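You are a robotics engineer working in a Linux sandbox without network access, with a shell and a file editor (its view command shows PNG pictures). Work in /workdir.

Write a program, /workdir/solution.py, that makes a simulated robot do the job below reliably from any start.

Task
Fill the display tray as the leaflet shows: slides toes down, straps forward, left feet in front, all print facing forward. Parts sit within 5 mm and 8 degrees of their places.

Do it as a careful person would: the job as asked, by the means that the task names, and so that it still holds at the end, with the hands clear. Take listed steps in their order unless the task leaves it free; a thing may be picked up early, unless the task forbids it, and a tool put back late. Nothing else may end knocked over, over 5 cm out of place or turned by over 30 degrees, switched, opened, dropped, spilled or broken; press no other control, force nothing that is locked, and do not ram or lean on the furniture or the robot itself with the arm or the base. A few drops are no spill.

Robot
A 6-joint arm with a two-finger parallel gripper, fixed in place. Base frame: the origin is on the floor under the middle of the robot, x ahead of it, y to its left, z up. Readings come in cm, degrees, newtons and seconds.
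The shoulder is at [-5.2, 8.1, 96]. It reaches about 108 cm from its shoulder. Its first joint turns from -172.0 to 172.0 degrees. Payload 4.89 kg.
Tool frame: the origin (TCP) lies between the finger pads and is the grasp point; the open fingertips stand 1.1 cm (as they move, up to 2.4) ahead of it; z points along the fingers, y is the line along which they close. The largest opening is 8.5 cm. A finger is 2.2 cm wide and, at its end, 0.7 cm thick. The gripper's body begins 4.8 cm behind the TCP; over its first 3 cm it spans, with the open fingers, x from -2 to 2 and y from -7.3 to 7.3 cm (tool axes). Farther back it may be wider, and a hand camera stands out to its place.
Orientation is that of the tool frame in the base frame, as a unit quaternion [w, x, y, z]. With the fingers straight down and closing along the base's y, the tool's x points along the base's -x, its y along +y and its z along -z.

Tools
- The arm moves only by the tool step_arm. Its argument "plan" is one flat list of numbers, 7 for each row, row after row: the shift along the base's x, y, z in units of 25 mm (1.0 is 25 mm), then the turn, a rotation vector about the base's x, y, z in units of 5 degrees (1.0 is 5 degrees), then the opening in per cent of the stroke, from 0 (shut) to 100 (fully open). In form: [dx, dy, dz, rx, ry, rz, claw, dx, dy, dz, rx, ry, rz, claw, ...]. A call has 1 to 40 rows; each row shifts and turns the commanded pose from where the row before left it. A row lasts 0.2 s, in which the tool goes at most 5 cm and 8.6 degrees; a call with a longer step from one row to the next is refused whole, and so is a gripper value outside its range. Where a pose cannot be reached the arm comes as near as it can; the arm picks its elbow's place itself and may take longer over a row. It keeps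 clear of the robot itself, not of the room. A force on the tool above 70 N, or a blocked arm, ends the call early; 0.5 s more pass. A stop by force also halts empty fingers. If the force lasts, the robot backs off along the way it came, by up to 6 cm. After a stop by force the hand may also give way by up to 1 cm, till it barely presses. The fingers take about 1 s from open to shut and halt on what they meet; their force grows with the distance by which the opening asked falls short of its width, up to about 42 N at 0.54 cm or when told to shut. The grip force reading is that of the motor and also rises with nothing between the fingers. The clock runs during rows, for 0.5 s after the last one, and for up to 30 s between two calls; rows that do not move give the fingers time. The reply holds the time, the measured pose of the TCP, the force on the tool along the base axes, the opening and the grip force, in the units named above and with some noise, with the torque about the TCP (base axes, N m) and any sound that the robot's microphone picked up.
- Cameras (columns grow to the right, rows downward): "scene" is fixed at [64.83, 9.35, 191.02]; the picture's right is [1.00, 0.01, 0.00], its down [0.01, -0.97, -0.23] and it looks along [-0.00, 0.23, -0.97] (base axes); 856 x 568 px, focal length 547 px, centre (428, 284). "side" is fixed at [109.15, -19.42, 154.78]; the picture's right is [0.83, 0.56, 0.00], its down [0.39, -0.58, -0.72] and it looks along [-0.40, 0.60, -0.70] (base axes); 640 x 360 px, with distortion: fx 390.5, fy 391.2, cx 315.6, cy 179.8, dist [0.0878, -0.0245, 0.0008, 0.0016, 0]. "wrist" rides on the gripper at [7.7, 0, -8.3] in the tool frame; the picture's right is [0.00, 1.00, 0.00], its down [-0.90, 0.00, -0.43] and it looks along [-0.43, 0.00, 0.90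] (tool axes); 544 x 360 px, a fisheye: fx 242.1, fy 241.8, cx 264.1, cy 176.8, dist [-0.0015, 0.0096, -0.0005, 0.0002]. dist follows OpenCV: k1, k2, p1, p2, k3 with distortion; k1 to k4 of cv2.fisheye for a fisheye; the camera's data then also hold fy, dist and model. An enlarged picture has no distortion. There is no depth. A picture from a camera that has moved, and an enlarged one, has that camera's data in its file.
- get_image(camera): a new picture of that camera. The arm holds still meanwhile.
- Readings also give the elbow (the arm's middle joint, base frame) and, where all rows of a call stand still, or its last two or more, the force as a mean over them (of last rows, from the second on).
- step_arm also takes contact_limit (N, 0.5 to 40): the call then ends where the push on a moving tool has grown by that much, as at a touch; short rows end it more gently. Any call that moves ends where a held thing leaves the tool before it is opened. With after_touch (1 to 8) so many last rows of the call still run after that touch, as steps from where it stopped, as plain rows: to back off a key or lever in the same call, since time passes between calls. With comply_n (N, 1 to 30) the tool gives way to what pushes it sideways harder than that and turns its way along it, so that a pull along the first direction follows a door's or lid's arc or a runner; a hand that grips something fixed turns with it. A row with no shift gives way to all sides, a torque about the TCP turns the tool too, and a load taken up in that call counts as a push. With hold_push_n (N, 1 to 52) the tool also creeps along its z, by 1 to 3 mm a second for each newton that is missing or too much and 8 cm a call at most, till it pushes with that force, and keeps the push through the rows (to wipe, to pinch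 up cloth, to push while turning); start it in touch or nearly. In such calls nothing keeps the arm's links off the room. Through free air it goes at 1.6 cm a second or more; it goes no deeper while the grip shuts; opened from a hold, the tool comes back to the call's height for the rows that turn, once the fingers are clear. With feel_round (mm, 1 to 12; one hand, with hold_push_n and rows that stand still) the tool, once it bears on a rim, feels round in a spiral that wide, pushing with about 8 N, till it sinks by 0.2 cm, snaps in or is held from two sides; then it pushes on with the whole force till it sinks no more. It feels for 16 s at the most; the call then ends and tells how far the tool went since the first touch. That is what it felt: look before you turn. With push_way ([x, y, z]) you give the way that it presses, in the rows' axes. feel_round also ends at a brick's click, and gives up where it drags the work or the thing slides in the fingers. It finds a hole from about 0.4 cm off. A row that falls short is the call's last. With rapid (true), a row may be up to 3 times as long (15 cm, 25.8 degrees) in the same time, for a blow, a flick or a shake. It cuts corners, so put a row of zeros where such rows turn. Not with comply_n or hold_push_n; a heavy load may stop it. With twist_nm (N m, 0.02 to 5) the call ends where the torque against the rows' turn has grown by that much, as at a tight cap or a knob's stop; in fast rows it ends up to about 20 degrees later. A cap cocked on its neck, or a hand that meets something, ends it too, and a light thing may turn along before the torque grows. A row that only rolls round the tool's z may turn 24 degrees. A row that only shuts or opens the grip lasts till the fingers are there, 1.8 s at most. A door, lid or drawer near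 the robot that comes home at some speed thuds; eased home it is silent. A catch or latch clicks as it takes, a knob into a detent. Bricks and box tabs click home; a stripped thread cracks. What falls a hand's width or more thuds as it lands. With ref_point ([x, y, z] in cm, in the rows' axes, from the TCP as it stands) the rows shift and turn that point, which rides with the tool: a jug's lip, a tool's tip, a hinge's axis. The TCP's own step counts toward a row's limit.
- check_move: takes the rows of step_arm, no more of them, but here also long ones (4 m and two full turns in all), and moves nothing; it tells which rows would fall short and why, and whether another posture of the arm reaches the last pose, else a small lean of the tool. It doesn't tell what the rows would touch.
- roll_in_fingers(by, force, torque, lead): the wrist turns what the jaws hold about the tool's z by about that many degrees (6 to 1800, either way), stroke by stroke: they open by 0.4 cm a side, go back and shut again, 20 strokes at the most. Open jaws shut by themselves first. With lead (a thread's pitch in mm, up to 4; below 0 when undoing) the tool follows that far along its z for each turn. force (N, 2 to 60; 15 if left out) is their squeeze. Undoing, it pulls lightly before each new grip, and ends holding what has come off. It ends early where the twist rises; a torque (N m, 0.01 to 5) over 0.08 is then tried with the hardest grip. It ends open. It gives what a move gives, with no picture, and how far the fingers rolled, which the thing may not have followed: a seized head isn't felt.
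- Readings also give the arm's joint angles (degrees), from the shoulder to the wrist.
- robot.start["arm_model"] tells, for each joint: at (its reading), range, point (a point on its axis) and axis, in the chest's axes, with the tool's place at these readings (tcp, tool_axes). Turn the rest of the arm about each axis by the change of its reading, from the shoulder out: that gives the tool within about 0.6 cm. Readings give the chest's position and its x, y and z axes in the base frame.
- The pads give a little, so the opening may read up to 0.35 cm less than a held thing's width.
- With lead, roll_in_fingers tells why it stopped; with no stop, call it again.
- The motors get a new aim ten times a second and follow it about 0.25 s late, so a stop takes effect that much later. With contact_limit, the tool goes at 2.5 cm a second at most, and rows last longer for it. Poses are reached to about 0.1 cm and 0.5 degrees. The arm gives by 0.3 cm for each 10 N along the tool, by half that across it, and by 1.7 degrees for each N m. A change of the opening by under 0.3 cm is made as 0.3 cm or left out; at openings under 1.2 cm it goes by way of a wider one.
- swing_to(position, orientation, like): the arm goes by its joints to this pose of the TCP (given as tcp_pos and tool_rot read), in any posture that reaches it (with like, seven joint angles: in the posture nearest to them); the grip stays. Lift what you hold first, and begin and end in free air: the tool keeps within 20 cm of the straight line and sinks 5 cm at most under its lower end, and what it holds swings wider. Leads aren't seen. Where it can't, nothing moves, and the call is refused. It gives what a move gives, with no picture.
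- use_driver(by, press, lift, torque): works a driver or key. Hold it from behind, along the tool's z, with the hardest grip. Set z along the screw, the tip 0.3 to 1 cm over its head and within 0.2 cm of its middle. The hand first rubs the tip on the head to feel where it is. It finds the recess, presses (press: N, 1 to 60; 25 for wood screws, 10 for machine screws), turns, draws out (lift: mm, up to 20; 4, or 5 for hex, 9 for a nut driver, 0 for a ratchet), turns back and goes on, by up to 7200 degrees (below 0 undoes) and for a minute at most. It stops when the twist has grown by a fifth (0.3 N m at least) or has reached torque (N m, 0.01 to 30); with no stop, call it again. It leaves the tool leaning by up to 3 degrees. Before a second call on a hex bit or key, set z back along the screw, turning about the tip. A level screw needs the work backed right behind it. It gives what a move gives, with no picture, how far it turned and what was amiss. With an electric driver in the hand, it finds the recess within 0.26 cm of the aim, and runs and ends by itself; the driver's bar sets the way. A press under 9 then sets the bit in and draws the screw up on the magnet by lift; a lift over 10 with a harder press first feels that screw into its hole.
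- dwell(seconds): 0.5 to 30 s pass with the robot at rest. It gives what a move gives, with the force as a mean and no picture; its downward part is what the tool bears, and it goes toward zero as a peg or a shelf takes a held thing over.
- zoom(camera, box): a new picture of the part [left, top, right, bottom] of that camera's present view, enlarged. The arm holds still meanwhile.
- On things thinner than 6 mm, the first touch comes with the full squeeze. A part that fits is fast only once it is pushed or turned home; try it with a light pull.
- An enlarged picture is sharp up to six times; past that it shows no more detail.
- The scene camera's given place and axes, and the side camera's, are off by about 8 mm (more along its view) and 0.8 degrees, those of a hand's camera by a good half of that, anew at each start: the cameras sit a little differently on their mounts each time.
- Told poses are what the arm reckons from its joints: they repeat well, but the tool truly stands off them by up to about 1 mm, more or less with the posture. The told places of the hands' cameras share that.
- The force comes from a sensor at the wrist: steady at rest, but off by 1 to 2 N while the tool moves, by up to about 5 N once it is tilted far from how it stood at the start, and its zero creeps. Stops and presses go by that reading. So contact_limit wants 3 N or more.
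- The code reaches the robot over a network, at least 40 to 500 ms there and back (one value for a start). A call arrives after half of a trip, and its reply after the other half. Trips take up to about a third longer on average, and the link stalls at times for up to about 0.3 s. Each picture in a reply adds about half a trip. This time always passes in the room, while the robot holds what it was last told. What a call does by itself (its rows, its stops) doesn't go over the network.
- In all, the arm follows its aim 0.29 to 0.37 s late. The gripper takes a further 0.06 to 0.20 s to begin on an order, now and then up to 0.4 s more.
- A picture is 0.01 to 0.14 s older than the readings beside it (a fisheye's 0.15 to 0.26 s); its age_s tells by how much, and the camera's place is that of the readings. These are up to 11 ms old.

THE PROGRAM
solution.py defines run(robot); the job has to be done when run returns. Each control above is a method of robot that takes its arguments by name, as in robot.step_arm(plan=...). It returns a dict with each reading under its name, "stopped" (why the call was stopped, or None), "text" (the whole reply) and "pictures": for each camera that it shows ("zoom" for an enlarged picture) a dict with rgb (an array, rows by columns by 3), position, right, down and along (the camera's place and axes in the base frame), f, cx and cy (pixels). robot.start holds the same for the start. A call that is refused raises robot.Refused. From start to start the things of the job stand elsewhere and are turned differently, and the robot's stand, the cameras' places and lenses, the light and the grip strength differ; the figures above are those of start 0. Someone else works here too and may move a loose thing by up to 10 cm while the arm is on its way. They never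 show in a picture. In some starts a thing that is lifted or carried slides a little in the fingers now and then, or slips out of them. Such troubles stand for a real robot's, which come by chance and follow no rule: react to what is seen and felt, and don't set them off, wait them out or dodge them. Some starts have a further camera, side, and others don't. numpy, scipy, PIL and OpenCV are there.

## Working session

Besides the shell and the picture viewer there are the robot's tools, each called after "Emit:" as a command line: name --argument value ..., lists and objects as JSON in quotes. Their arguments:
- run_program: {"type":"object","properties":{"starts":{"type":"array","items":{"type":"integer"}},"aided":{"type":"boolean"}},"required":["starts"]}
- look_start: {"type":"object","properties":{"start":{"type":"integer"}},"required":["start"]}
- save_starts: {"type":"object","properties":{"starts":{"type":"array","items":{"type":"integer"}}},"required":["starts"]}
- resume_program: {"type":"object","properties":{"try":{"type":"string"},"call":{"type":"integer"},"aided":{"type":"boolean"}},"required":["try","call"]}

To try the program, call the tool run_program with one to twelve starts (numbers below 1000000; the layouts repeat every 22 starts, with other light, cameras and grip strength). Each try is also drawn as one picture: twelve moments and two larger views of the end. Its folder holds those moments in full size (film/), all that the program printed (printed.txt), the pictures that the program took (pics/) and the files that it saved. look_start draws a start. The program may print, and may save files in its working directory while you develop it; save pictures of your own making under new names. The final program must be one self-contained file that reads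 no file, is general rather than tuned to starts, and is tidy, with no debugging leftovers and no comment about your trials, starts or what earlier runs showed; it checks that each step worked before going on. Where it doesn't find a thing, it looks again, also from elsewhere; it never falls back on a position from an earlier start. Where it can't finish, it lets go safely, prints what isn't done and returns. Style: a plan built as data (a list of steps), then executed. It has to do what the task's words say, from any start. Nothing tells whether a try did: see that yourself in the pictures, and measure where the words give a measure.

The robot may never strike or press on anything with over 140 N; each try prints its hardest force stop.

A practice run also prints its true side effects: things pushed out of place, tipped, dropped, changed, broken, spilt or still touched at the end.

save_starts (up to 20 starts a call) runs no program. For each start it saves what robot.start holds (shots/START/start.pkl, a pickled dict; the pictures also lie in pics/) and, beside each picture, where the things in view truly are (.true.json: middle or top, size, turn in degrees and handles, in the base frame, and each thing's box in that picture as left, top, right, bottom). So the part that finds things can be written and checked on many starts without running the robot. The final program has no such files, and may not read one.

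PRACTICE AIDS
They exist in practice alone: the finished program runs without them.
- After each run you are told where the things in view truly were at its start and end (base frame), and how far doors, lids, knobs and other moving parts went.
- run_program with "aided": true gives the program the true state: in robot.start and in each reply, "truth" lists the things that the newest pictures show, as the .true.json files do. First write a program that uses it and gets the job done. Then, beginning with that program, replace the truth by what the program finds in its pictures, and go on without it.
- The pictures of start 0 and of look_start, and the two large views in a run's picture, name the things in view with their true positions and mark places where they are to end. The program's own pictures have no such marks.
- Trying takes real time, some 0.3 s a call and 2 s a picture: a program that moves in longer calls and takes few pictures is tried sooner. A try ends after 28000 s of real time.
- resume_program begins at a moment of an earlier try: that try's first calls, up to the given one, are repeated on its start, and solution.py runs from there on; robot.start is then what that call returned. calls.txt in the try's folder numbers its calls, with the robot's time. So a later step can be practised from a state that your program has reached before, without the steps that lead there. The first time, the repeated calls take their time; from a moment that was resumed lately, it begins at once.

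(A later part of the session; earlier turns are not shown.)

Emit:
run_program --starts '[0,2,4,8,9,10,11,12]' --aided true

```text
start 0: the program ran to its end; ended at 1175 s after 522 calls; force stops 0; side effects: none; picture: runs/017_start0/film.png
truly, at the start (base frame, cm): display tray middle [60.0, 50.8, 79.6], turned -43.0 degrees; long divider middle [50.3, 44.6, 79.2], turned -38.0 degrees; short divider middle [83.5, 18.4, 79.2], turned 31.0 degrees; short divider middle [85.3, 15.4, 79.2], turned 31.0 degrees; short divider middle [87.1, 12.4, 79.2], turned 31.0 degrees; pink left-foot toddler slide middle [36.2, 56.3, 76.4], turned -45.0 degrees; pink right-foot toddler slide middle [91.7, 37.1, 76.4], turned 102.0 degrees; pink size clip middle [45.1, 38.8, 77.1], turned -45.0 degrees; green left-foot toddler slide middle [65.6, 27.8, 76.4], turned -46.0 degrees; green right-foot toddler slide middle [47.6, 83.7, 76.4], turned -33.0 degrees; green size clip middle [37.3, 46.7, 77.1], turned -45.0 degrees; orange left-foot toddler slide middle [32.3, 85.0, 76.4], turned 142.0 degrees; orange right-foot toddler slide middle [77.4, 40.0, 76.4], turned -50.0 degrees; orange size clip middle [48.9, 34.9, 77.1], turned -45.0 degrees; purple left-foot toddler slide middle [76.1, 25.1, 76.4], turned 134.0 degrees; purple right-foot toddler slide middle [30.3, 63.4, 76.4], turned -50.0 degrees
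truly, at the end (base frame, cm): display tray middle [60.5, 51.3, 79.6], turned -44.0 degrees; long divider middle [60.3, 51.0, 79.1], turned -44.0 degrees; short divider middle [55.4, 55.7, 79.1], turned 46.0 degrees; short divider middle [60.3, 51.0, 79.1], turned 46.0 degrees; short divider middle [65.3, 46.3, 79.1], turned 46.0 degrees; pink left-foot toddler slide middle [50.9, 56.2, 81.9], turned 138.0 degrees; pink right-foot toddler slide middle [54.8, 60.0, 81.9], turned 136.0 degrees; pink size clip middle [49.1, 54.0, 83.0], turned -44.0 degrees; green left-foot toddler slide middle [56.0, 51.6, 81.9], turned 136.0 degrees; green right-foot toddler slide middle [59.9, 55.2, 81.9], turned 136.0 degrees; green size clip middle [54.0, 49.3, 83.0], turned -44.0 degrees; orange left-foot toddler slide middle [60.8, 46.8, 81.9], turned 137.0 degrees; orange right-foot toddler slide middle [64.6, 50.5, 81.9], turned 135.0 degrees; orange size clip middle [58.8, 44.6, 83.0], turned -44.0 degrees; purple left-foot toddler slide middle [65.7, 42.1, 81.9], turned 136.0 degrees; purple right-foot toddler slide middle [69.5, 45.8, 81.9], turned 136.0 degrees
The tray is filled.

start 2: the program ran to its end; ended at 1078 s after 463 calls; force stops 0; side effects: none; picture: runs/017_start2/film.png
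truly, at the start (base frame, cm): display tray middle [46.4, 65.9, 79.6], turned -41.0 degrees; long divider middle [37.2, 57.6, 79.2], turned -46.0 degrees; short divider middle [76.1, 38.2, 79.2], turned 52.0 degrees; short divider middle [78.9, 36.0, 79.2], turned 52.0 degrees; short divider middle [81.7, 33.9, 79.2], turned 52.0 degrees; pink left-foot toddler slide middle [22.2, 71.9, 76.4], turned -50.0 degrees; pink right-foot toddler slide middle [74.3, 49.3, 76.4], turned 127.0 degrees; pink size clip middle [31.6, 53.2, 77.1], turned -50.0 degrees; green left-foot toddler slide middle [51.4, 44.0, 76.4], turned -45.0 degrees; green right-foot toddler slide middle [32.2, 88.7, 76.4], turned -68.0 degrees; green size clip middle [24.6, 61.6, 77.1], turned -50.0 degrees; orange left-foot toddler slide middle [19.0, 96.3, 76.4], turned 113.0 degrees; orange right-foot toddler slide middle [64.5, 56.7, 76.4], turned -42.0 degrees; orange size clip middle [35.2, 49.0, 77.1], turned -50.0 degrees; purple left-foot toddler slide middle [60.9, 36.8, 76.4], turned 128.0 degrees; purple right-foot toddler slide middle [16.3, 78.3, 76.4], turned -45.0 degrees
truly, at the end (base frame, cm): display tray middle [46.7, 66.2, 79.6], turned -41.0 degrees; long divider middle [46.5, 65.9, 79.2], turned -41.0 degrees; short divider middle [41.3, 70.3, 79.1], turned 49.0 degrees; short divider middle [46.5, 65.9, 79.1], turned 49.0 degrees; short divider middle [51.7, 61.4, 79.1], turned 49.0 degrees; pink left-foot toddler slide middle [37.1, 70.6, 81.9], turned 140.0 degrees; pink right-foot toddler slide middle [40.8, 74.7, 81.9], turned 139.0 degrees; pink size clip middle [35.1, 68.3, 83.0], turned -40.0 degrees; green left-foot toddler slide middle [42.1, 66.2, 81.9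], turned 140.0 degrees; green right-foot toddler slide middle [45.8, 70.2, 81.9], turned 139.0 degrees; green size clip middle [40.2, 63.9, 83.0], turned -41.0 degrees; orange left-foot toddler slide middle [47.1, 61.7, 82.0], turned 139.0 degrees; orange right-foot toddler slide middle [51.0, 65.5, 81.9], turned 139.0 degrees; orange size clip middle [45.3, 59.4, 83.0], turned -41.0 degrees; purple left-foot toddler slide middle [52.1, 57.0, 81.9], turned 139.0 degrees; purple right-foot toddler slide middle [56.1, 61.2, 81.9], turned 138.0 degrees
Stopped: orange clip: the fingers missed the orange clip. Not done: size clips, header, star.

start 4: the program ran to its end; ended at 507 s after 271 calls; force stops 0; side effects: none; picture: runs/017_start4/film.png
truly, at the start (base frame, cm): display tray middle [46.2, 66.6, 79.6], turned -45.0 degrees; long divider middle [40.5, 58.8, 79.2], turned -45.0 degrees; short divider middle [73.5, 39.1, 79.2], turned 25.0 degrees; short divider middle [75.0, 35.9, 79.2], turned 25.0 degrees; short divider middle [76.4, 32.7, 79.2], turned 25.0 degrees; pink left-foot toddler slide middle [25.2, 72.9, 76.4], turned -39.0 degrees; pink right-foot toddler slide middle [69.6, 48.4, 76.4], turned 126.0 degrees; pink size clip middle [34.6, 54.2, 77.1], turned -43.0 degrees; green left-foot toddler slide middle [49.6, 41.3, 76.4], turned -46.0 degrees; green right-foot toddler slide middle [33.1, 93.3, 76.4], turned -49.0 degrees; green size clip middle [26.5, 61.7, 77.1], turned -43.0 degrees; orange left-foot toddler slide middle [17.4, 95.4, 76.4], turned 131.0 degrees; orange right-foot toddler slide middle [63.1, 55.9, 76.4], turned -48.0 degrees; orange size clip middle [38.6, 50.5, 77.1], turned -43.0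 degrees; purple left-foot toddler slide middle [56.2, 35.7, 76.4], turned 142.0 degrees; purple right-foot toddler slide middle [18.1, 79.3, 76.4], turned -53.0 degrees
truly, at the end (base frame, cm): display tray middle [49.4, 70.6, 79.6], turned -43.0 degrees; long divider middle [49.3, 70.3, 79.1], turned -43.0 degrees; short divider middle [44.3, 75.0, 79.1], turned 47.0 degrees; short divider middle [70.7, 80.2, 78.2], turned 46.0 degrees; short divider middle [76.4, 32.8, 79.2], turned 25.0 degrees; pink left-foot toddler slide middle [25.2, 72.9, 76.4], turned -39.0 degrees; pink right-foot toddler slide middle [69.6, 48.4, 76.4], turned 126.0 degrees; pink size clip middle [34.6, 54.2, 77.1], turned -43.0 degrees; green left-foot toddler slide middle [49.6, 41.3, 76.4], turned -46.0 degrees; green right-foot toddler slide middle [33.1, 93.3, 76.4], turned -49.0 degrees; green size clip middle [26.5, 61.7, 77.1], turned -43.0 degrees; orange left-foot toddler slide middle [17.4, 95.4, 76.4], turned 131.0 degrees; orange right-foot toddler slide middle [63.1, 55.9, 76.4], turned -48.0 degrees; orange size clip middle [38.6, 50.5, 77.1], turned -43.0 degrees; purple left-foot toddler slide middle [56.2, 35.7, 76.4], turned 142.0 degrees; purple right-foot toddler slide middle [18.1, 79.3, 76.4], turned -53.0 degrees
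Stopped: the tray is not to be found. Not done: short dividers, right feet in the back row, left feet in the front row, size clips, header, star.

start 8: the program ran to its end; ended at 1105 s after 497 calls; force stops 0; side effects: none; picture: runs/017_start8/film.png
truly, at the start (base frame, cm): display tray middle [42.6, 63.0, 79.6], turned -56.0 degrees; long divider middle [34.6, 52.7, 79.2], turned -41.0 degrees; short divider middle [76.1, 39.2, 79.2], turned 25.0 degrees; short divider middle [77.6, 36.1, 79.2], turned 25.0 degrees; short divider middle [79.1, 32.9, 79.2], turned 25.0 degrees; pink left-foot toddler slide middle [18.2, 66.6, 76.4], turned -41.0 degrees; pink right-foot toddler slide middle [66.9, 44.5, 76.4], turned 141.0 degrees; pink size clip middle [28.7, 49.2, 77.1], turned -48.0 degrees; green left-foot toddler slide middle [48.0, 39.1, 76.4], turned -49.0 degrees; green right-foot toddler slide middle [35.1, 87.3, 76.4], turned -57.0 degrees; green size clip middle [21.4, 57.4, 77.1], turned -48.0 degrees; orange left-foot toddler slide middle [11.4, 91.1, 76.4], turned 146.0 degrees; orange right-foot toddler slide middle [62.6, 53.5, 76.4], turned -45.0 degrees; orange size clip middle [32.3, 45.1, 77.1], turned -48.0 degrees; purple left-foot toddler slide middle [55.1, 28.7, 76.4], turned 147.0 degrees; purple right-foot toddler slide middle [16.5, 78.0, 76.4], turned -48.0 degrees
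truly, at the end (base frame, cm): display tray middle [42.9, 63.1, 79.6], turned -56.0 degrees; long divider middle [42.6, 62.9, 79.1], turned -55.0 degrees; short divider middle [38.8, 68.5, 79.1], turned 34.0 degrees; short divider middle [42.6, 63.0, 79.1], turned 35.0 degrees; short divider middle [46.5, 57.4, 79.1], turned 35.0 degrees; pink left-foot toddler slide middle [34.8, 69.8, 81.9], turned 124.0 degrees; pink right-foot toddler slide middle [39.2, 72.8, 81.9], turned 124.0 degrees; pink size clip middle [32.3, 68.1, 83.0], turned -56.0 degrees; green left-foot toddler slide middle [38.4, 64.2, 81.9], turned 125.0 degrees; green right-foot toddler slide middle [43.1, 67.1, 81.9], turned 125.0 degrees; green size clip middle [36.2, 62.5, 83.0], turned -56.0 degrees; orange left-foot toddler slide middle [42.1, 58.6, 81.9], turned 125.0 degrees; orange right-foot toddler slide middle [46.7, 61.5, 81.9], turned 124.0 degrees; orange size clip middle [40.0, 56.8, 83.0], turned -55.0 degrees; purple left-foot toddler slide middle [46.1, 53.0, 81.9], turned 125.0 degrees; purple right-foot toddler slide middle [50.5, 56.0, 81.9], turned 125.0 degrees
The tray is filled.

start 9: the program ran to its end; ended at 697 s after 346 calls; force stops 0; side effects: none; picture: runs/017_start9/film.png
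truly, at the start (base frame, cm): display tray middle [57.5, 55.3, 79.6], turned -40.0 degrees; long divider middle [46.5, 46.9, 79.2], turned -38.0 degrees; short divider middle [76.3, 18.9, 79.2], turned 17.0 degrees; short divider middle [77.4, 15.6, 79.2], turned 17.0 degrees; short divider middle [78.4, 12.2, 79.2], turned 17.0 degrees; pink left-foot toddler slide middle [33.0, 60.5, 76.4], turned -51.0 degrees; pink right-foot toddler slide middle [81.4, 36.9, 76.4], turned 126.0 degrees; pink size clip middle [41.7, 41.4, 77.1], turned -45.0 degrees; green left-foot toddler slide middle [61.7, 31.6, 76.4], turned -48.0 degrees; green right-foot toddler slide middle [52.3, 84.0, 76.4], turned -28.0 degrees; green size clip middle [33.9, 49.2, 77.1], turned -45.0 degrees; orange left-foot toddler slide middle [28.0, 85.6, 76.4], turned 148.0 degrees; orange right-foot toddler slide middle [74.3, 45.2, 76.4], turned -43.0 degrees; orange size clip middle [45.6, 37.5, 77.1], turned -45.0 degrees; purple left-foot toddler slide middle [67.9, 25.5, 76.4], turned 139.0 degrees; purple right-foot toddler slide middle [32.4, 72.6, 76.4], turned -41.0 degrees
truly, at the end (base frame, cm): display tray middle [57.4, 55.4, 79.6], turned -40.0 degrees; long divider middle [56.3, 55.8, 83.9], turned -41.0 degrees; short divider middle [76.3, 18.9, 79.2], turned 17.0 degrees; short divider middle [77.4, 15.6, 79.2], turned 17.0 degrees; short divider middle [78.4, 12.2, 79.2], turned 17.0 degrees; pink left-foot toddler slide middle [33.0, 60.5, 76.4], turned -51.0 degrees; pink right-foot toddler slide middle [81.4, 36.9, 76.4], turned 126.0 degrees; pink size clip middle [41.7, 41.4, 77.1], turned -45.0 degrees; green left-foot toddler slide middle [61.7, 31.6, 76.4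], turned -48.0 degrees; green right-foot toddler slide middle [52.3, 84.0, 76.4], turned -28.0 degrees; green size clip middle [33.9, 49.2, 77.1], turned -45.0 degrees; orange left-foot toddler slide middle [28.0, 85.6, 76.4], turned 148.0 degrees; orange right-foot toddler slide middle [74.3, 45.2, 76.4], turned -43.0 degrees; orange size clip middle [45.6, 37.5, 77.1], turned -45.0 degrees; purple left-foot toddler slide middle [67.9, 25.5, 76.4], turned 139.0 degrees; purple right-foot toddler slide middle [32.4, 72.6, 76.4], turned -41.0 degrees
Stopped: long divider: the long divider is not to be found. Not done: long divider, tray within reach, short dividers, right feet in the back row, left feet in the front row, size clips, header, star.

start 10: the program ran to its end; ended at 1118 s after 478 calls; force stops 0; side effects: none; picture: runs/017_start10/film.png
truly, at the start (base frame, cm): display tray middle [47.4, 68.4, 79.6], turned -44.0 degrees; long divider middle [37.5, 58.6, 79.2], turned -42.0 degrees; short divider middle [72.7, 36.1, 79.2], turned 44.0 degrees; short divider middle [75.1, 33.5, 79.2], turned 44.0 degrees; short divider middle [77.5, 31.0, 79.2], turned 44.0 degrees; pink left-foot toddler slide middle [22.7, 72.0, 76.4], turned -47.0 degrees; pink right-foot toddler slide middle [72.3, 48.8, 76.4], turned 152.0 degrees; pink size clip middle [32.5, 50.7, 77.1], turned -48.0 degrees; green left-foot toddler slide middle [50.9, 42.4, 76.4], turned -49.0 degrees; green right-foot toddler slide middle [34.5, 90.3, 76.4], turned -5.0 degrees; green size clip middle [25.1, 58.8, 77.1], turned -48.0 degrees; orange left-foot toddler slide middle [18.2, 94.0, 76.4], turned 132.0 degrees; orange right-foot toddler slide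 middle [63.9, 56.5, 76.4], turned -37.0 degrees; orange size clip middle [36.2, 46.6, 77.1], turned -48.0 degrees; purple left-foot toddler slide middle [60.6, 35.0, 76.4], turned 131.0 degrees; purple right-foot toddler slide middle [17.2, 78.1, 76.4], turned -49.0 degrees
truly, at the end (base frame, cm): display tray middle [47.7, 68.7, 79.6], turned -45.0 degrees; long divider middle [47.4, 68.5, 79.1], turned -45.0 degrees; short divider middle [42.6, 73.3, 79.1], turned 45.0 degrees; short divider middle [47.4, 68.5, 79.1], turned 45.0 degrees; short divider middle [52.3, 63.7, 79.1], turned 46.0 degrees; pink left-foot toddler slide middle [38.4, 73.9, 81.9], turned 135.0 degrees; pink right-foot toddler slide middle [42.2, 77.8, 81.9], turned 134.0 degrees; pink size clip middle [36.3, 71.6, 83.0], turned -45.0 degrees; green left-foot toddler slide middle [43.1, 69.1, 81.9], turned 135.0 degrees; green right-foot toddler slide middle [47.1, 72.8, 81.9], turned 135.0 degrees; green size clip middle [41.2, 66.8, 83.0], turned -45.0 degrees; orange left-foot toddler slide middle [47.7, 64.1, 81.9], turned 136.0 degrees; orange right-foot toddler slide middle [51.6, 67.9, 81.9], turned 136.0 degrees; orange size clip middle [45.9, 62.1, 83.0], turned -44.0 degrees; purple left-foot toddler slide middle [52.5, 59.3, 81.9], turned 135.0 degrees; purple right-foot toddler slide middle [56.7, 63.1, 81.9], turned 135.0 degrees
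Stopped: purple clip: the fingers met something over the purple clip. Not done: size clips, header, star.

start 11: the program ran to its end; ended at 1148 s after 504 calls; force stops 0; side effects: none; picture: runs/017_start11/film.png
truly, at the start (base frame, cm): display tray middle [52.3, 56.8, 79.6], turned -46.0 degrees; long divider middle [44.5, 48.5, 79.2], turned -48.0 degrees; short divider middle [75.3, 24.8, 79.2], turned 70.0 degrees; short divider middle [78.6, 23.7, 79.2], turned 70.0 degrees; short divider middle [81.8, 22.5, 79.2], turned 70.0 degrees; pink left-foot toddler slide middle [31.3, 64.4, 76.4], turned -44.0 degrees; pink right-foot toddler slide middle [78.6, 40.5, 76.4], turned 134.0 degrees; pink size clip middle [37.7, 45.1, 77.1], turned -42.0 degrees; green left-foot toddler slide middle [56.3, 33.8, 76.4], turned -46.0 degrees; green right-foot toddler slide middle [42.5, 83.6, 76.4], turned -71.0 degrees; green size clip middle [29.4, 52.4, 77.1], turned -42.0 degrees; orange left-foot toddler slide middle [31.1, 92.1, 76.4], turned 145.0 degrees; orange right-foot toddler slide middle [71.9, 47.6, 76.4], turned -51.0 degrees; orange size clip middle [41.8, 41.4, 77.1], turned -42.0 degrees; purple left-foot toddler slide middle [62.9, 27.3, 76.4], turned 145.0 degrees; purple right-foot toddler slide middle [23.2, 70.2, 76.4], turned -50.0 degrees
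truly, at the end (base frame, cm): display tray middle [52.6, 57.2, 79.6], turned -45.0 degrees; long divider middle [52.4, 57.0, 79.1], turned -45.0 degrees; short divider middle [47.7, 61.8, 79.1], turned 44.0 degrees; short divider middle [52.4, 57.0, 79.1], turned 46.0 degrees; short divider middle [57.2, 52.2, 79.1], turned 44.0 degrees; pink left-foot toddler slide middle [43.3, 62.3, 81.9], turned 135.0 degrees; pink right-foot toddler slide middle [47.2, 66.0, 81.9], turned 134.0 degrees; pink size clip middle [41.3, 60.2, 83.0], turned -45.0 degrees; green left-foot toddler slide middle [48.0, 57.6, 81.9], turned 135.0 degrees; green right-foot toddler slide middle [52.1, 61.3, 81.9], turned 135.0 degrees; green size clip middle [46.1, 55.4, 83.0], turned -46.0 degrees; orange left-foot toddler slide middle [52.7, 52.6, 81.9], turned 136.0 degrees; orange right-foot toddler slide middle [56.9, 56.4, 81.9], turned 134.0 degrees; orange size clip middle [50.8, 50.6, 83.0], turned -45.0 degrees; purple left-foot toddler slide middle [57.6, 47.7, 81.9], turned 135.0 degrees; purple right-foot toddler slide middle [61.7, 51.5, 81.9], turned 135.0 degrees
The tray is filled.

start 12: the program ran to its end; ended at 1161 s after 497 calls; force stops 0; side effects: none; picture: runs/017_start12/film.png
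truly, at the start (base frame, cm): display tray middle [44.4, 64.8, 79.6], turned -44.0 degrees; long divider middle [37.5, 56.9, 79.2], turned -43.0 degrees; short divider middle [69.0, 34.1, 79.2], turned 43.0 degrees; short divider middle [71.4, 31.5, 79.2], turned 43.0 degrees; short divider middle [73.8, 28.9, 79.2], turned 43.0 degrees; pink left-foot toddler slide middle [22.2, 71.0, 76.4], turned -42.0 degrees; pink right-foot toddler slide middle [72.9, 47.9, 76.4], turned 135.0 degrees; pink size clip middle [31.6, 52.6, 77.1], turned -47.0 degrees; green left-foot toddler slide middle [50.0, 43.1, 76.4], turned -44.0 degrees; green right-foot toddler slide middle [28.6, 90.2, 76.4], turned -40.0 degrees; green size clip middle [24.1, 60.6, 77.1], turned -47.0 degrees; orange left-foot toddler slide middle [17.2, 95.5, 76.4], turned 119.0 degrees; orange right-foot toddler slide middle [63.8, 55.9, 76.4], turned -53.0 degrees; orange size clip middle [35.3, 48.5, 77.1], turned -47.0 degrees; purple left-foot toddler slide middle [56.6, 36.0, 76.4], turned 130.0 degrees; purple right-foot toddler slide middle [16.1, 76.7, 76.4], turned -42.0 degrees
truly, at the end (base frame, cm): display tray middle [44.8, 65.4, 79.6], turned -44.0 degrees; long divider middle [44.6, 65.1, 79.1], turned -44.0 degrees; short divider middle [39.7, 69.9, 79.1], turned 46.0 degrees; short divider middle [44.6, 65.1, 79.1], turned 45.0 degrees; short divider middle [49.5, 60.4, 79.1], turned 47.0 degrees; pink left-foot toddler slide middle [35.5, 70.4, 81.9], turned 136.0 degrees; pink right-foot toddler slide middle [39.3, 74.2, 81.9], turned 136.0 degrees; pink size clip middle [33.5, 68.1, 83.0], turned -44.0 degrees; green left-foot toddler slide middle [40.1, 65.6, 81.9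], turned 136.0 degrees; green right-foot toddler slide middle [44.5, 69.3, 81.9], turned 138.0 degrees; green size clip middle [38.4, 63.3, 83.0], turned -44.0 degrees; orange left-foot toddler slide middle [45.0, 61.0, 81.9], turned 136.0 degrees; orange right-foot toddler slide middle [49.0, 64.6, 81.9], turned 135.0 degrees; orange size clip middle [43.2, 58.8, 83.0], turned -44.0 degrees; purple left-foot toddler slide middle [50.1, 56.1, 81.9], turned 137.0 degrees; purple right-foot toddler slide middle [53.8, 59.8, 81.9], turned 136.0 degrees
The tray is filled.
```

```bash
cd /workdir && wc -l src/*.py && cat dev/mk.sh dev/ev.sh && cat src/a_core.py
```

```text
  233 src/a_core.py
  260 src/b_vision.py
  181 src/c_things.py
  122 src/d_cell.py
  379 src/e_parts.py
  134 src/f_slides.py
  159 src/g_job.py
 1468 total
cd /workdir; cat src/[a-z]_*.py > solution.py; for f in "$@"; do cat dev/$f.py >> solution.py; done; python3 -c "import ast;ast.parse(open('solution.py').read())"
# usage: ev.sh RUN [pattern]
for r in runs/$(printf %03d $1)_start*; do echo "== $r"; grep -E "${2:-\] STEP|TROUBLE|MOVED|SLIP|STOP|\]   sits|choose_hold|END|Error}" $r/log.txt | sed 's/install_part<_ipart//; s/take<install_part//' | cut -c1-170; done
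"""Fill the display tray as the leaflet shows.

The job is the list PLAN at the end of this file. Each step finds its part with the cameras, takes
it, puts it in its place and looks whether it sits there.
Lengths are in cm, angles in degrees, and poses are 4 x 4 matrices in the base frame.
"""
from contextlib import suppress
from dataclasses import dataclass, field
from functools import cache
from itertools import product

import cv2
import numpy as np
from numpy.linalg import inv, norm
from scipy.ndimage import map_coordinates
from scipy.spatial.transform import Rotation


class Trouble(Exception):
    """Something did not go as planned."""


# ---------------------------------------------------------------------------------------- poses

X, Y, Z = np.eye(3)


def unit(v):
    return v / np.maximum(norm(v, axis=-1, keepdims=True), 1e-9)


def frame(origin, axes):
    pose = np.eye(4)
    pose[:3, :3], pose[:3, 3] = axes, origin
    return pose


def shift(x=0.0, y=0.0, z=0.0):
    return frame((x, y, z), np.eye(3))


def turn(axis, angle):
    return frame((0, 0, 0), cv2.Rodrigues(np.radians(angle) * np.asarray(axis, float))[0])


def nudge(six):
    """The pose given by a shift and a rotation vector."""
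    return shift(*six[:3]) @ turn(six[3:6], 1)


def rotation_vector(pose):
    return Rotation.from_matrix(pose[:3, :3]).as_rotvec(degrees=True)


def apply(pose, points):
    return np.asarray(points, float) @ pose[:3, :3].T + pose[:3, 3]


def at(pose):
    return pose[:3, 3]


def bearing(v):
    return np.degrees(np.arctan2(v[1], v[0]))


def heading(angle):
    return turn(Z, angle)[:3, 0]


def corners(low, high):
    return np.array(list(product(*zip(low, high))), float)


def span(low, high, step):
    return np.linspace(low, high, int(np.ceil((high - low) / step - 1e-6)) + 1)


def grid(*ranges):
    return np.stack(np.meshgrid(*ranges, indexing="ij"), -1).reshape(-1, len(ranges)).astype(float)


# ------------------------------------------------------------------------------------------ arm

SHOULDER = np.array([6.0, 0.0, 96.0])            # where the first two axes cross
UPPER_ARM, FOREARM, SIDE_STEP, WRIST, HAND = 42.5, 39.2, 13.4, 10.0, 24.21
JOINT_RANGE = np.array([(-168, 168), (-93, 110), (0, 161), (-63, 270), (20, 160), (-173, 173)])
STROKE = 8.51
DOWN = turn(Y, 180)                              # fingers down, closing along y, camera toward -x
CAMERA = np.array([7.7, 0.0, -8.26])             # in the tool frame
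CAMERA_TILT = 25.5


def solve_arm(tool):
    """Joint angles for a tool pose, the reach to spare, and the points along the arm."""
    along = tool[:3, 2]
    wrist = at(tool) - HAND * along - SHOULDER
    q1 = bearing(wrist) - np.degrees(np.arcsin(min(1, SIDE_STEP / norm(wrist[:2]))))
    out, side = heading(q1), heading(q1 + 90)
    link = unit(np.cross(along, side))
    knuckle = wrist - WRIST * link
    ahead, up = knuckle @ out, knuckle[2]
    stretch = np.hypot(ahead, up)
    q3 = np.arccos(np.clip((stretch**2 - UPPER_ARM**2 - FOREARM**2) / (2 * UPPER_ARM * FOREARM), -1, 1))
    q2 = np.arctan2(ahead, up) - np.arctan2(FOREARM * np.sin(q3), UPPER_ARM + FOREARM * np.cos(q3))
    q4 = q2 + q3 - np.arctan2(-link[2], link @ out)
    q5 = np.arccos(along @ side)
    q6 = np.arctan2(np.cross(tool[:3, 0], link) @ along, -link @ tool[:3, 0])
    elbow = UPPER_ARM * (np.sin(q2) * out + np.cos(q2) * Z)
    chain = [elbow, knuckle - (SIDE_STEP - 0.7) * side, knuckle + side, knuckle, wrist, wrist + 10 * along]
    return np.r_[q1, np.degrees([q2, q3, q4, q5, q6])], UPPER_ARM + FOREARM - stretch, SHOULDER + chain


def tool_axes(q):
    return (turn(Z, q[0]) @ turn(Y, q[1] + q[2] - q[3]) @ turn(X, 90 - q[4]) @ DOWN @ turn(Z, q[5]))[:3, :3]


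def reachable(tool, spare=0.5):
    q, left, _ = solve_arm(tool)
    return left >= spare and bool(np.all((q >= JOINT_RANGE[:, 0]) & (q <= JOINT_RANGE[:, 1])))


def outward(point):
    return unit((point - SHOULDER) * (1, 1, 0))


def drawn_in(tool, spare=1.0):
    """The pose, moved toward the robot as far as the reach asks."""
    for _ in range(8):
        lack = spare - solve_arm(tool)[1]
        if lack <= 0:
            break
        tool = shift(*outward(at(tool)) * -(lack + 0.05)) @ tool
    return tool


def fingertip(gap):
    """How far the fingertips stand ahead of the TCP at this opening."""
    return np.sqrt(5.75**2 - (gap / 2 - 0.57) ** 2) - 3.3


def hand_balls(gap):
    """Balls (x, y, z, radius) in the tool frame that cover the gripper and its camera."""
    tip, pad = fingertip(gap), gap / 2
    finger = [(x, pad + 0.35, tip - 0.35, 0.35) for x in (-0.8, 0, 0.8)]
    finger += [(x, pad + 0.6, tip - back, 0.65) for x in (-0.5, 0.5) for back in (1.5, 2.8)]
    finger += [(0, pad + 1.2, tip - 4.2, 1.3), (0, pad + 1.8, tip - 5.6, 1.5)]
    finger += [(x, y, -6.6, 1.6) for x in (-0.5, 0.5) for y in (1.2, 3.3, 4.7 + gap / 9)]
    body = [(0, 0, -9.5, 4.0), (0, 0, -13, 4.2), (4.5, 0, -11.5, 2.2), (8.3, 0, -9.7, 2.7)]
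    return np.vstack([finger, np.array(finger) * (1, -1, 1, 1), body])


def distance_to(points, boxes):
    """Each point's distance from the nearest of the boxes (pose, low, high); below 0 inside one."""
    poses, low, high = (np.array(column) for column in zip(*boxes))
    local = (points - poses[:, None, :3, 3]) @ poses[:, :3, :3]
    excess = np.maximum(low[:, None] - local, local - high[:, None])
    return np.min(norm(np.maximum(excess, 0), axis=2) + np.minimum(excess.max(2), 0), axis=0)


def clearance(tool, balls, boxes):
    """The least distance to the boxes from the arm and from balls that ride on the tool."""
    chain = solve_arm(tool)[2]
    links = np.linspace(chain[:-1], chain[1:], 6).reshape(-1, 3)
    radii = np.r_[balls[:, 3], np.full(len(links), 5.0)]
    return np.min(distance_to(np.vstack([apply(tool, balls[:, :3]), links]), boxes) - radii)


def straight(start, goal, step=4.0, angle=6.0):
    """Poses along the straight line, the goal included."""
    rotation = rotation_vector(goal @ inv(start))
    count = int(max(1, np.ceil(norm(at(goal) - at(start)) / step), np.ceil(norm(rotation) / angle)))
    return [frame(at(start) + t * (at(goal) - at(start)), (turn(rotation, t) @ start)[:3, :3])
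            for t in np.arange(1, count + 1) / count]


def sweep_round(start, goal):
    """Poses along an arc round the robot, on which the wrist's joints turn evenly."""
    def polar(tool):
        offset = at(tool) - SHOULDER
        return np.r_[bearing(offset), norm(offset[:2]), offset[2], solve_arm(tool)[0]]

    a, b = polar(start), polar(goal)
    change = abs(b - a)
    turning = change[3] + abs((b - a)[4:7] @ (1, 1, -1)) + change[7] + change[8]
    count = int(max(1, change[0] / 3, norm(change[1:3]) / 3.5, turning / 8) + 1)
    stations = np.linspace(a, b, count + 1)[1:-1]
    return [drawn_in(frame(SHOULDER + s[1] * heading(s[0]) + s[2] * Z, tool_axes(s[3:]))) for s in stations] + [goal]


class Arm:
    """Moves the tool and keeps the newest readings."""

    def __init__(self, robot):
        self.robot = robot
        self._read(robot.start)
        self.gap = min(self.width, STROKE)

    def _read(self, reply):
        w, x, y, z = reply["tool_rot"]
        self.pose = frame(reply["tcp_pos"], Rotation.from_quat([x, y, z, w]).as_matrix())
        self.width = reply["width"]
        self.force = np.array(reply.get("mean force", reply["wrist_force"]), float)
        self.stopped = reply["stopped"]

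    def follow(self, poses, touch=None):
        """Go through the poses and come to rest. Returns False if a touch, or anything else, ended the move early."""
        rows, last = [], self.pose
        for pose in poses:
            for part in straight(last, pose, 4.8, 8.4):
                rows.append((np.r_[(at(part) - at(last)) / 2.5, rotation_vector(part @ inv(last)) / 5], part))
                last = part
        rows += [(np.zeros(6), last)] * 2
        options = {"contact_limit": float(touch)} if touch else {}
        for first in range(0, len(rows), 40):
            batch = rows[first:first + 40]
            plan = [float(value) for row, _ in batch for value in (*row, 100 * self.gap / STROKE)]
            self._read(self.robot.step_arm(plan=plan, **options))
            if self.stopped or norm(at(self.pose) - at(batch[-1][1])) > 0.7:
                return False
        return True

    def settle(self, goal):
        """Go to a pose close by, and take out the error that the readings show."""
        for _ in range(4):
            if norm(at(self.pose) - at(goal)) < 0.04 and norm(rotation_vector(goal @ inv(self.pose))) < 0.25:
                break
            self.follow(straight(self.pose, goal, 1.5))

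    def grip(self, gap):
        self.gap = float(np.clip(gap, 0, STROKE))
        self.follow([])
        return self.width
```

```bash
cd /workdir && cat src/b_vision.py
```

```text
# --------------------------------------------------------------------------------------- vision

# Limits of sqrt(red) - sqrt(green) and of sqrt(blue) - sqrt(green), with the wood as white balance.
COLOURS = {
    "blue": [(-9, -0.4, 0.6, 9)], "pink": [(1.3, 4.0, -0.6, 1.05)], "green": [(-9, -0.2, -9, -1.1)],
    "orange": [(2.15, 4.4, -9, -1.8), (0.6, 4.4, -9, -2.85)], "purple": [(0.25, 2.1, 1.05, 9)],
    "red": [(3.7, 12, -2.3, 1.0)], "wood": [(0.65, 2.35, -2.9, -0.95)], "grey": [(-0.45, 0.95, -1.2, 0.45)],
}
WOOD_TINT = np.array([0.27, 0.0, -0.40])         # log of red, green and blue over green


@dataclass
class Camera:
    """What is learnt about a camera: the error of its mount, and its white balance."""
    error: np.ndarray = field(default_factory=lambda: np.zeros(6))
    gain: np.ndarray = field(default_factory=lambda: np.ones(3, np.float32))

    def balance(self, views):
        pixels = np.log(np.vstack([view.rgb[::3, ::3].reshape(-1, 3) for view in views]) + 4)
        tint = pixels - pixels[:, [1]]
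        wood = tint[np.all(abs(tint - WOOD_TINT) < (0.2, 1, 0.22), axis=1)]
        if len(wood) > 500:
            self.gain = np.exp(WOOD_TINT - np.median(wood, axis=0)).astype(np.float32)


class View:
    """An undistorted picture with its camera's pose. A picture from the hand also has the tool's."""

    def __init__(self, picture, camera, tool=None, gap=None):
        self.rgb = cv2.GaussianBlur(picture["rgb"].astype(np.float32), (0, 0), 0.7)
        self.focal, self.centre = picture["f"], np.array([picture["cx"], picture["cy"]]) - 0.5
        axes = Rotation.from_matrix(np.array([picture[k] for k in ("right", "down", "along")]).T).as_matrix()
        self.told = frame(picture["position"] if tool is None else apply(tool, CAMERA), axes)
        self.camera, self.tool, self._channels = camera, tool, {}
        self.free = np.ones(self.rgb.shape[:2], np.uint8)
        if tool is not None:
            self._mask_hand(gap)

    @property
    def pose(self):
        return self.told @ nudge(self.camera.error)

    def pixels(self, local):
        """Where points, given in the camera's frame, lie in the picture."""
        return self.focal * local[..., :2] / np.maximum(local[..., 2:], 0.5) + self.centre

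    def _mask_hand(self, gap):
        tip, pad = fingertip(gap), gap / 2
        finger = [corners((-1.1, pad, tip - 3.8), (1.1, pad + 0.9, tip)),
                  np.vstack([corners((-1.4, pad + 0.2, tip - 3.2), (1.4, pad + 1.7, tip - 3.2)),
                             corners((-2, min(pad, 1), -6), (2, 6.6, -6))])]
        for part in finger + [part * (1, -1, 1) for part in finger] + [corners((-3, -4.5, -8), (3, 4.5, -4.4))]:
            shape = self.pixels(apply(inv(self.pose) @ self.tool, part))
            cv2.fillConvexPoly(self.free, cv2.convexHull(np.round(shape).astype(np.int32)), 0)

    def channel(self, name):
        """A picture of one quality: how well a colour is met, brightness, thin bright lines or all hues."""
        if name not in self._channels:
            root = np.sqrt(self.rgb * self.camera.gain)
            red, green, blue = np.moveaxis(root, 2, 0)
            if name in COLOURS:
                a, b = red - green, blue - green
                inside = [np.min([a - a0, a1 - a, b - b0, b1 - b], axis=0) for a0, a1, b0, b1 in COLOURS[name]]
                image = np.clip(0.5 + np.max(inside, axis=0) / 0.7, 0, 1)
            elif name == "bright":
                image = root.mean(2) / 1.5
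            elif name == "rim":
                image = np.maximum(blue - 0.7 * red, 1.5) / 1.2
            elif name == "line":
                size = 2 * int(0.5 * self.focal / (at(self.pose)[2] - TABLE - 8)) + 3
                hill = cv2.morphologyEx(self.channel("bright"), cv2.MORPH_TOPHAT, np.ones((size, size)))
                image = np.tanh(2.5 * hill) * self.channel("wood")
            else:
                image = np.dstack([root.mean(2) / 1.5, (red - green) / 1.5, (blue - green) / 1.5])
            self._channels[name] = np.ascontiguousarray(image, np.float32)
        return self._channels[name]

    def sample(self, name, points):
        """The channel at points of the room; NaN where they are out of sight."""
        where = self.pixels(apply(inv(self.pose), points))[:, ::-1].T
        values = map_coordinates(self.channel(name), where, order=1)
        return np.where(map_coordinates(self.free, where, order=0) > 0, values, np.nan)

    def flattened(self, image, plane, half, step):
        """The image laid onto a plane, as a square map round the plane's origin, with rows along y."""
        local = inv(self.pose) @ plane @ shift(-half * step, -half * step)
        lens = np.array([[self.focal, 0, self.centre[0]], [0, self.focal, self.centre[1]], [0, 0, 1]])
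        mapping = lens @ np.c_[local[:3, :2] * step, at(local)]
        size = 2 * half + 1
        flat = cv2.warpPerspective(image, mapping, (size, size), flags=cv2.INTER_LINEAR | cv2.WARP_INVERSE_MAP)
        return flat * (np.add.outer(np.arange(size) * mapping[2, 1], np.arange(size) * mapping[2, 0]) > -mapping[2, 2])


def seen_share(views, name, points):
    """The mean of a channel over the points that the views show; 0 if they show none."""
    values = np.concatenate([view.sample(name, points) for view in views])
    return float(np.nanmean(values)) if np.isfinite(values).any() else 0.0


def plan_view(views, name, plane, half, step):
    """The mean of the views' channel on a plane, and how many of them show each spot."""
    total = sum(view.flattened(view.channel(name) * view.free, plane, half, step) for view in views)
    count = sum(view.flattened(view.free.astype(np.float32), plane, half, step) for view in views)
    return total / np.maximum(count, 1), count


def scan(views, pattern, centre, radius, yaws, step, count=1):
    """The best (score, pose) on the table for a pattern of level patches.

    A patch is (channel, height, x0, x1, y0, y1, weight), and adds its weighted mean to the score.
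    """
    inner = int(radius / step)
    half = inner + int(max(np.hypot(max(map(abs, p[2:4])), max(map(abs, p[4:6]))) for p in pattern) / step) + 2
    maps = {key: plan_view(views, key[0], shift(centre[0], centre[1], TABLE + key[1]), half, step)[0]
            for key in {patch[:2] for patch in pattern}}
    found = []
    for yaw in yaws:
        spin = cv2.getRotationMatrix2D((half, half), float(yaw), 1)
        sums = {key: cv2.integral(cv2.warpAffine(image, spin, image.shape), sdepth=cv2.CV_32F)
                for key, image in maps.items()}
        score = np.zeros((2 * inner + 1,) * 2, np.float32)
        for patch in pattern:
            x0, x1, y0, y1 = (half - inner + round(v / step) + k for v, k in zip(patch[2:6], (0, 1, 0, 1)))
            a, b, c, d = (sums[patch[:2]][y:y + len(score), x:x + len(score)] for y in (y0, y1) for x in (x0, x1))
            score += (d - b - c + a) * (patch[6] / ((x1 - x0) * (y1 - y0)))
        for _ in range(count):
            _, best, _, spot = cv2.minMaxLoc(score)
            offset = (np.array(spot) - inner) * step
            found.append((best, shift(centre[0], centre[1], TABLE) @ turn(Z, yaw) @ shift(*offset)))
            cv2.circle(score, spot, int(3 / step), -9, -1)
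    kept = []
    for best, pose in sorted(found, key=lambda item: -item[0]):
        if all(norm(at(pose) - at(other)) > 3 for _, other in kept):
            kept.append((best, pose))
    return kept[:count]


def edge(start, end, out, step=0.4):
    """Marks along a straight edge: rows of a point, the edge's way and the way out of the thing."""
    start, end = np.array(start, float), np.array(end, float)
    count = max(2, round(norm(end - start) / step))
    points = start + (np.arange(count)[:, None] + 0.5) / count * (end - start)
    return np.c_[points, np.tile(np.r_[unit(end - start), out], (count, 1))]


def strip(start, end, across, width=0.3, step=0.4):
    """Marks along both sides of a narrow face."""
    return np.vstack([edge(start + side * across * width / 2, end + side * across * width / 2, side * across, step)
                      for side in (-1, 1)])


def outline(parts, eye, step=0.3):
    """Marks along the outline of a union of convex parts, as seen from eye."""
    ahead = unit(np.vstack(parts).mean(0) - eye)
    first = unit(np.cross(ahead, np.eye(3)[np.argmin(abs(ahead))]))
    axes = np.c_[first, np.cross(ahead, first), ahead]

    def flat(points):
        local = (points - eye) @ axes
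        return local[:, :2] / np.maximum(local[:, 2:], 0.5)

    rings = [part[cv2.convexHull(flat(part).astype(np.float32), returnPoints=False)[:, 0]] for part in parts]
    marks = []
    for ring in rings:
        sides = np.roll(ring, -1, 0) - ring
        ends = np.cumsum(norm(np.cross(sides, unit(ring - eye)), axis=1))
        starts, along = np.r_[0, ends[:-1]], np.arange(step / 2, ends[-1], step)
        k = np.searchsorted(ends, along)
        points = ring[k] + sides[k] * ((along - starts[k]) / (ends[k] - starts[k]))[:, None]
        out = unit(np.cross(sides[k], points - eye))
        probes, clear = flat(points + 0.05 * out), np.ones(len(k), bool)
        for other in rings:
            shape = flat(other)
            way, offset = np.roll(shape, -1, 0) - shape, probes[:, None] - shape
            clear &= np.any(way[:, 0] * offset[..., 1] - way[:, 1] * offset[..., 0] < 0, axis=1)
        marks.append(np.c_[points, unit(sides[k]), out][clear])
    return np.vstack(marks)


def unhidden(marks, eye, boxes):
    """The marks whose line of sight passes none of the boxes."""
    clear = np.ones(len(marks), bool)
    for pose, low, high in boxes:
        start, end = apply(inv(pose), marks[:, :3]), apply(inv(pose), eye)
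        times = (np.array([low, high])[:, None] - start) / (end - start + 1e-9)
        clear &= np.maximum(times.min(0).max(1), 0) > np.minimum(times.max(0).min(1), 1)
    return marks[clear]


def find_edges(view, name, local, marks, reach):
    """Look across each mark for a drop of the channel (for "hues": any change) within reach.

    Returns, for the marks in sight, their points, the edges' pixels, the normals, the pixels per cm
    and whether an edge was found.
    """
    points = apply(local, marks[:, :3])
    spot = view.pixels(points)
    way = unit(view.pixels(points + 0.02 * marks[:, 3:6] @ local[:3, :3].T) - spot)
    normal = way[:, ::-1] * (-1, 1)
    outer = view.pixels(points + 0.02 * marks[:, 6:9] @ local[:3, :3].T) - spot
    normal *= np.where(np.sum(outer * normal, axis=1, keepdims=True) < 0, -1, 1)
    shown = (points[:, 2] > 3) & (map_coordinates(view.free, spot[:, ::-1].T, order=0) > 0)
    points, spot, way, normal = points[shown], spot[shown], way[shown], normal[shown]
    scale = view.focal / points[:, 2]
    if not len(points):
        return marks[shown, :3], spot, normal, scale, scale > 0
    ticks = np.arange(-12, 13)
    pitch = np.maximum(reach * scale, 2.5) / 9
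    lines = (spot[:, None] + (pitch[:, None] * ticks)[..., None] * normal[:, None]).astype(np.float32)
    profile = sum(cv2.remap(view.channel(name), lines + np.float32(k * way[:, None]), None, cv2.INTER_LINEAR,
                            borderMode=cv2.BORDER_REPLICATE) for k in (-2, -1, 0, 1, 2)) / 5
    drop = profile[:, :-4] - profile[:, 4:]
    drop = norm(drop, axis=2) if drop.ndim == 3 else drop
    peak = (drop[:, 1:-1] >= drop[:, :-2]) & (drop[:, 1:-1] > drop[:, 2:])
    k = np.argmax(np.sqrt(np.maximum(drop[:, 1:-1], 0)) * peak * np.exp(-0.5 * (ticks[3:-3] / 8) ** 2), axis=1)
    before, top, after = (drop[np.arange(len(k)), k + j] for j in range(3))
    offset = ticks[3:-3][k] + np.clip(0.5 * (before - after) / np.minimum(before - 2 * top + after, -1e-6), -1, 1)
    found = peak[np.arange(len(k)), k] & (top > 0.1)
    return marks[shown, :3], spot + (offset * pitch)[:, None] * normal, normal, scale, found


def adjust(views, cues, placing, spread, reaches):
    """Vary numbers, from 0 and within their spread, till a model's edges lie on those in the views.

    placing(numbers, view) gives the model's pose in the camera's frame, and cues(eye) its pairs of
    channel and marks. Returns the numbers, and the share of the marks that then lie on an edge.
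    """
    spread = np.array(spread, float)
    numbers, loose = np.zeros(len(spread)), np.flatnonzero(spread)
    for reach in reaches:
        groups = []
        for view in views:
            local = placing(numbers, view)
            rows = [find_edges(view, name, local, marks, reach) for name, marks in cues(at(inv(local)))]
            groups.append([np.concatenate(column) for column in zip(*rows)])
        scale, found = (np.concatenate([group[k] for group in groups]) for k in (3, 4))

        def misses(values):
            return np.concatenate([np.sum((view.pixels(apply(placing(values, view), points)) - edges) * normal, axis=1)
                                   for view, (points, edges, normal, _, _) in zip(views, groups)])

        miss = misses(numbers)
        slope = np.array([(misses(numbers + 1e-3 * np.eye(len(spread))[k]) - miss) / 1e-3 for k in loose]).T
        width, change = np.maximum(0.45 * reach * scale, 1.0), np.zeros(len(loose))
        for _ in range(4):
            weight = found / (1 + ((miss + slope @ change) / width) ** 2) ** 2 / (2 * width) ** 2
            stiffness = slope.T @ (slope * weight[:, None]) + np.diag(spread[loose] ** -2)
            change = -np.linalg.solve(stiffness, slope.T @ (weight * miss) + numbers[loose] / spread[loose] ** 2)
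        numbers[loose] += change
    close = found & (abs(miss + slope @ change) < np.maximum(0.08 * scale, 1.0))
    return numbers, close.sum() / max(len(close), 30)


def fit(views, cues, pose, spread, reaches=(0.8, 0.5, 0.3, 0.2, 0.12, 0.12), held=False):
    """Refine the pose of a thing, in the room or (held) in the tool's frame. Also gives the share that fits."""
    start = {view: inv(view.pose) @ (view.tool @ pose if held else pose) for view in views}
    numbers, share = adjust(views, cues, lambda values, view: start[view] @ nudge(values), spread, reaches)
    return pose @ nudge(numbers), share
```

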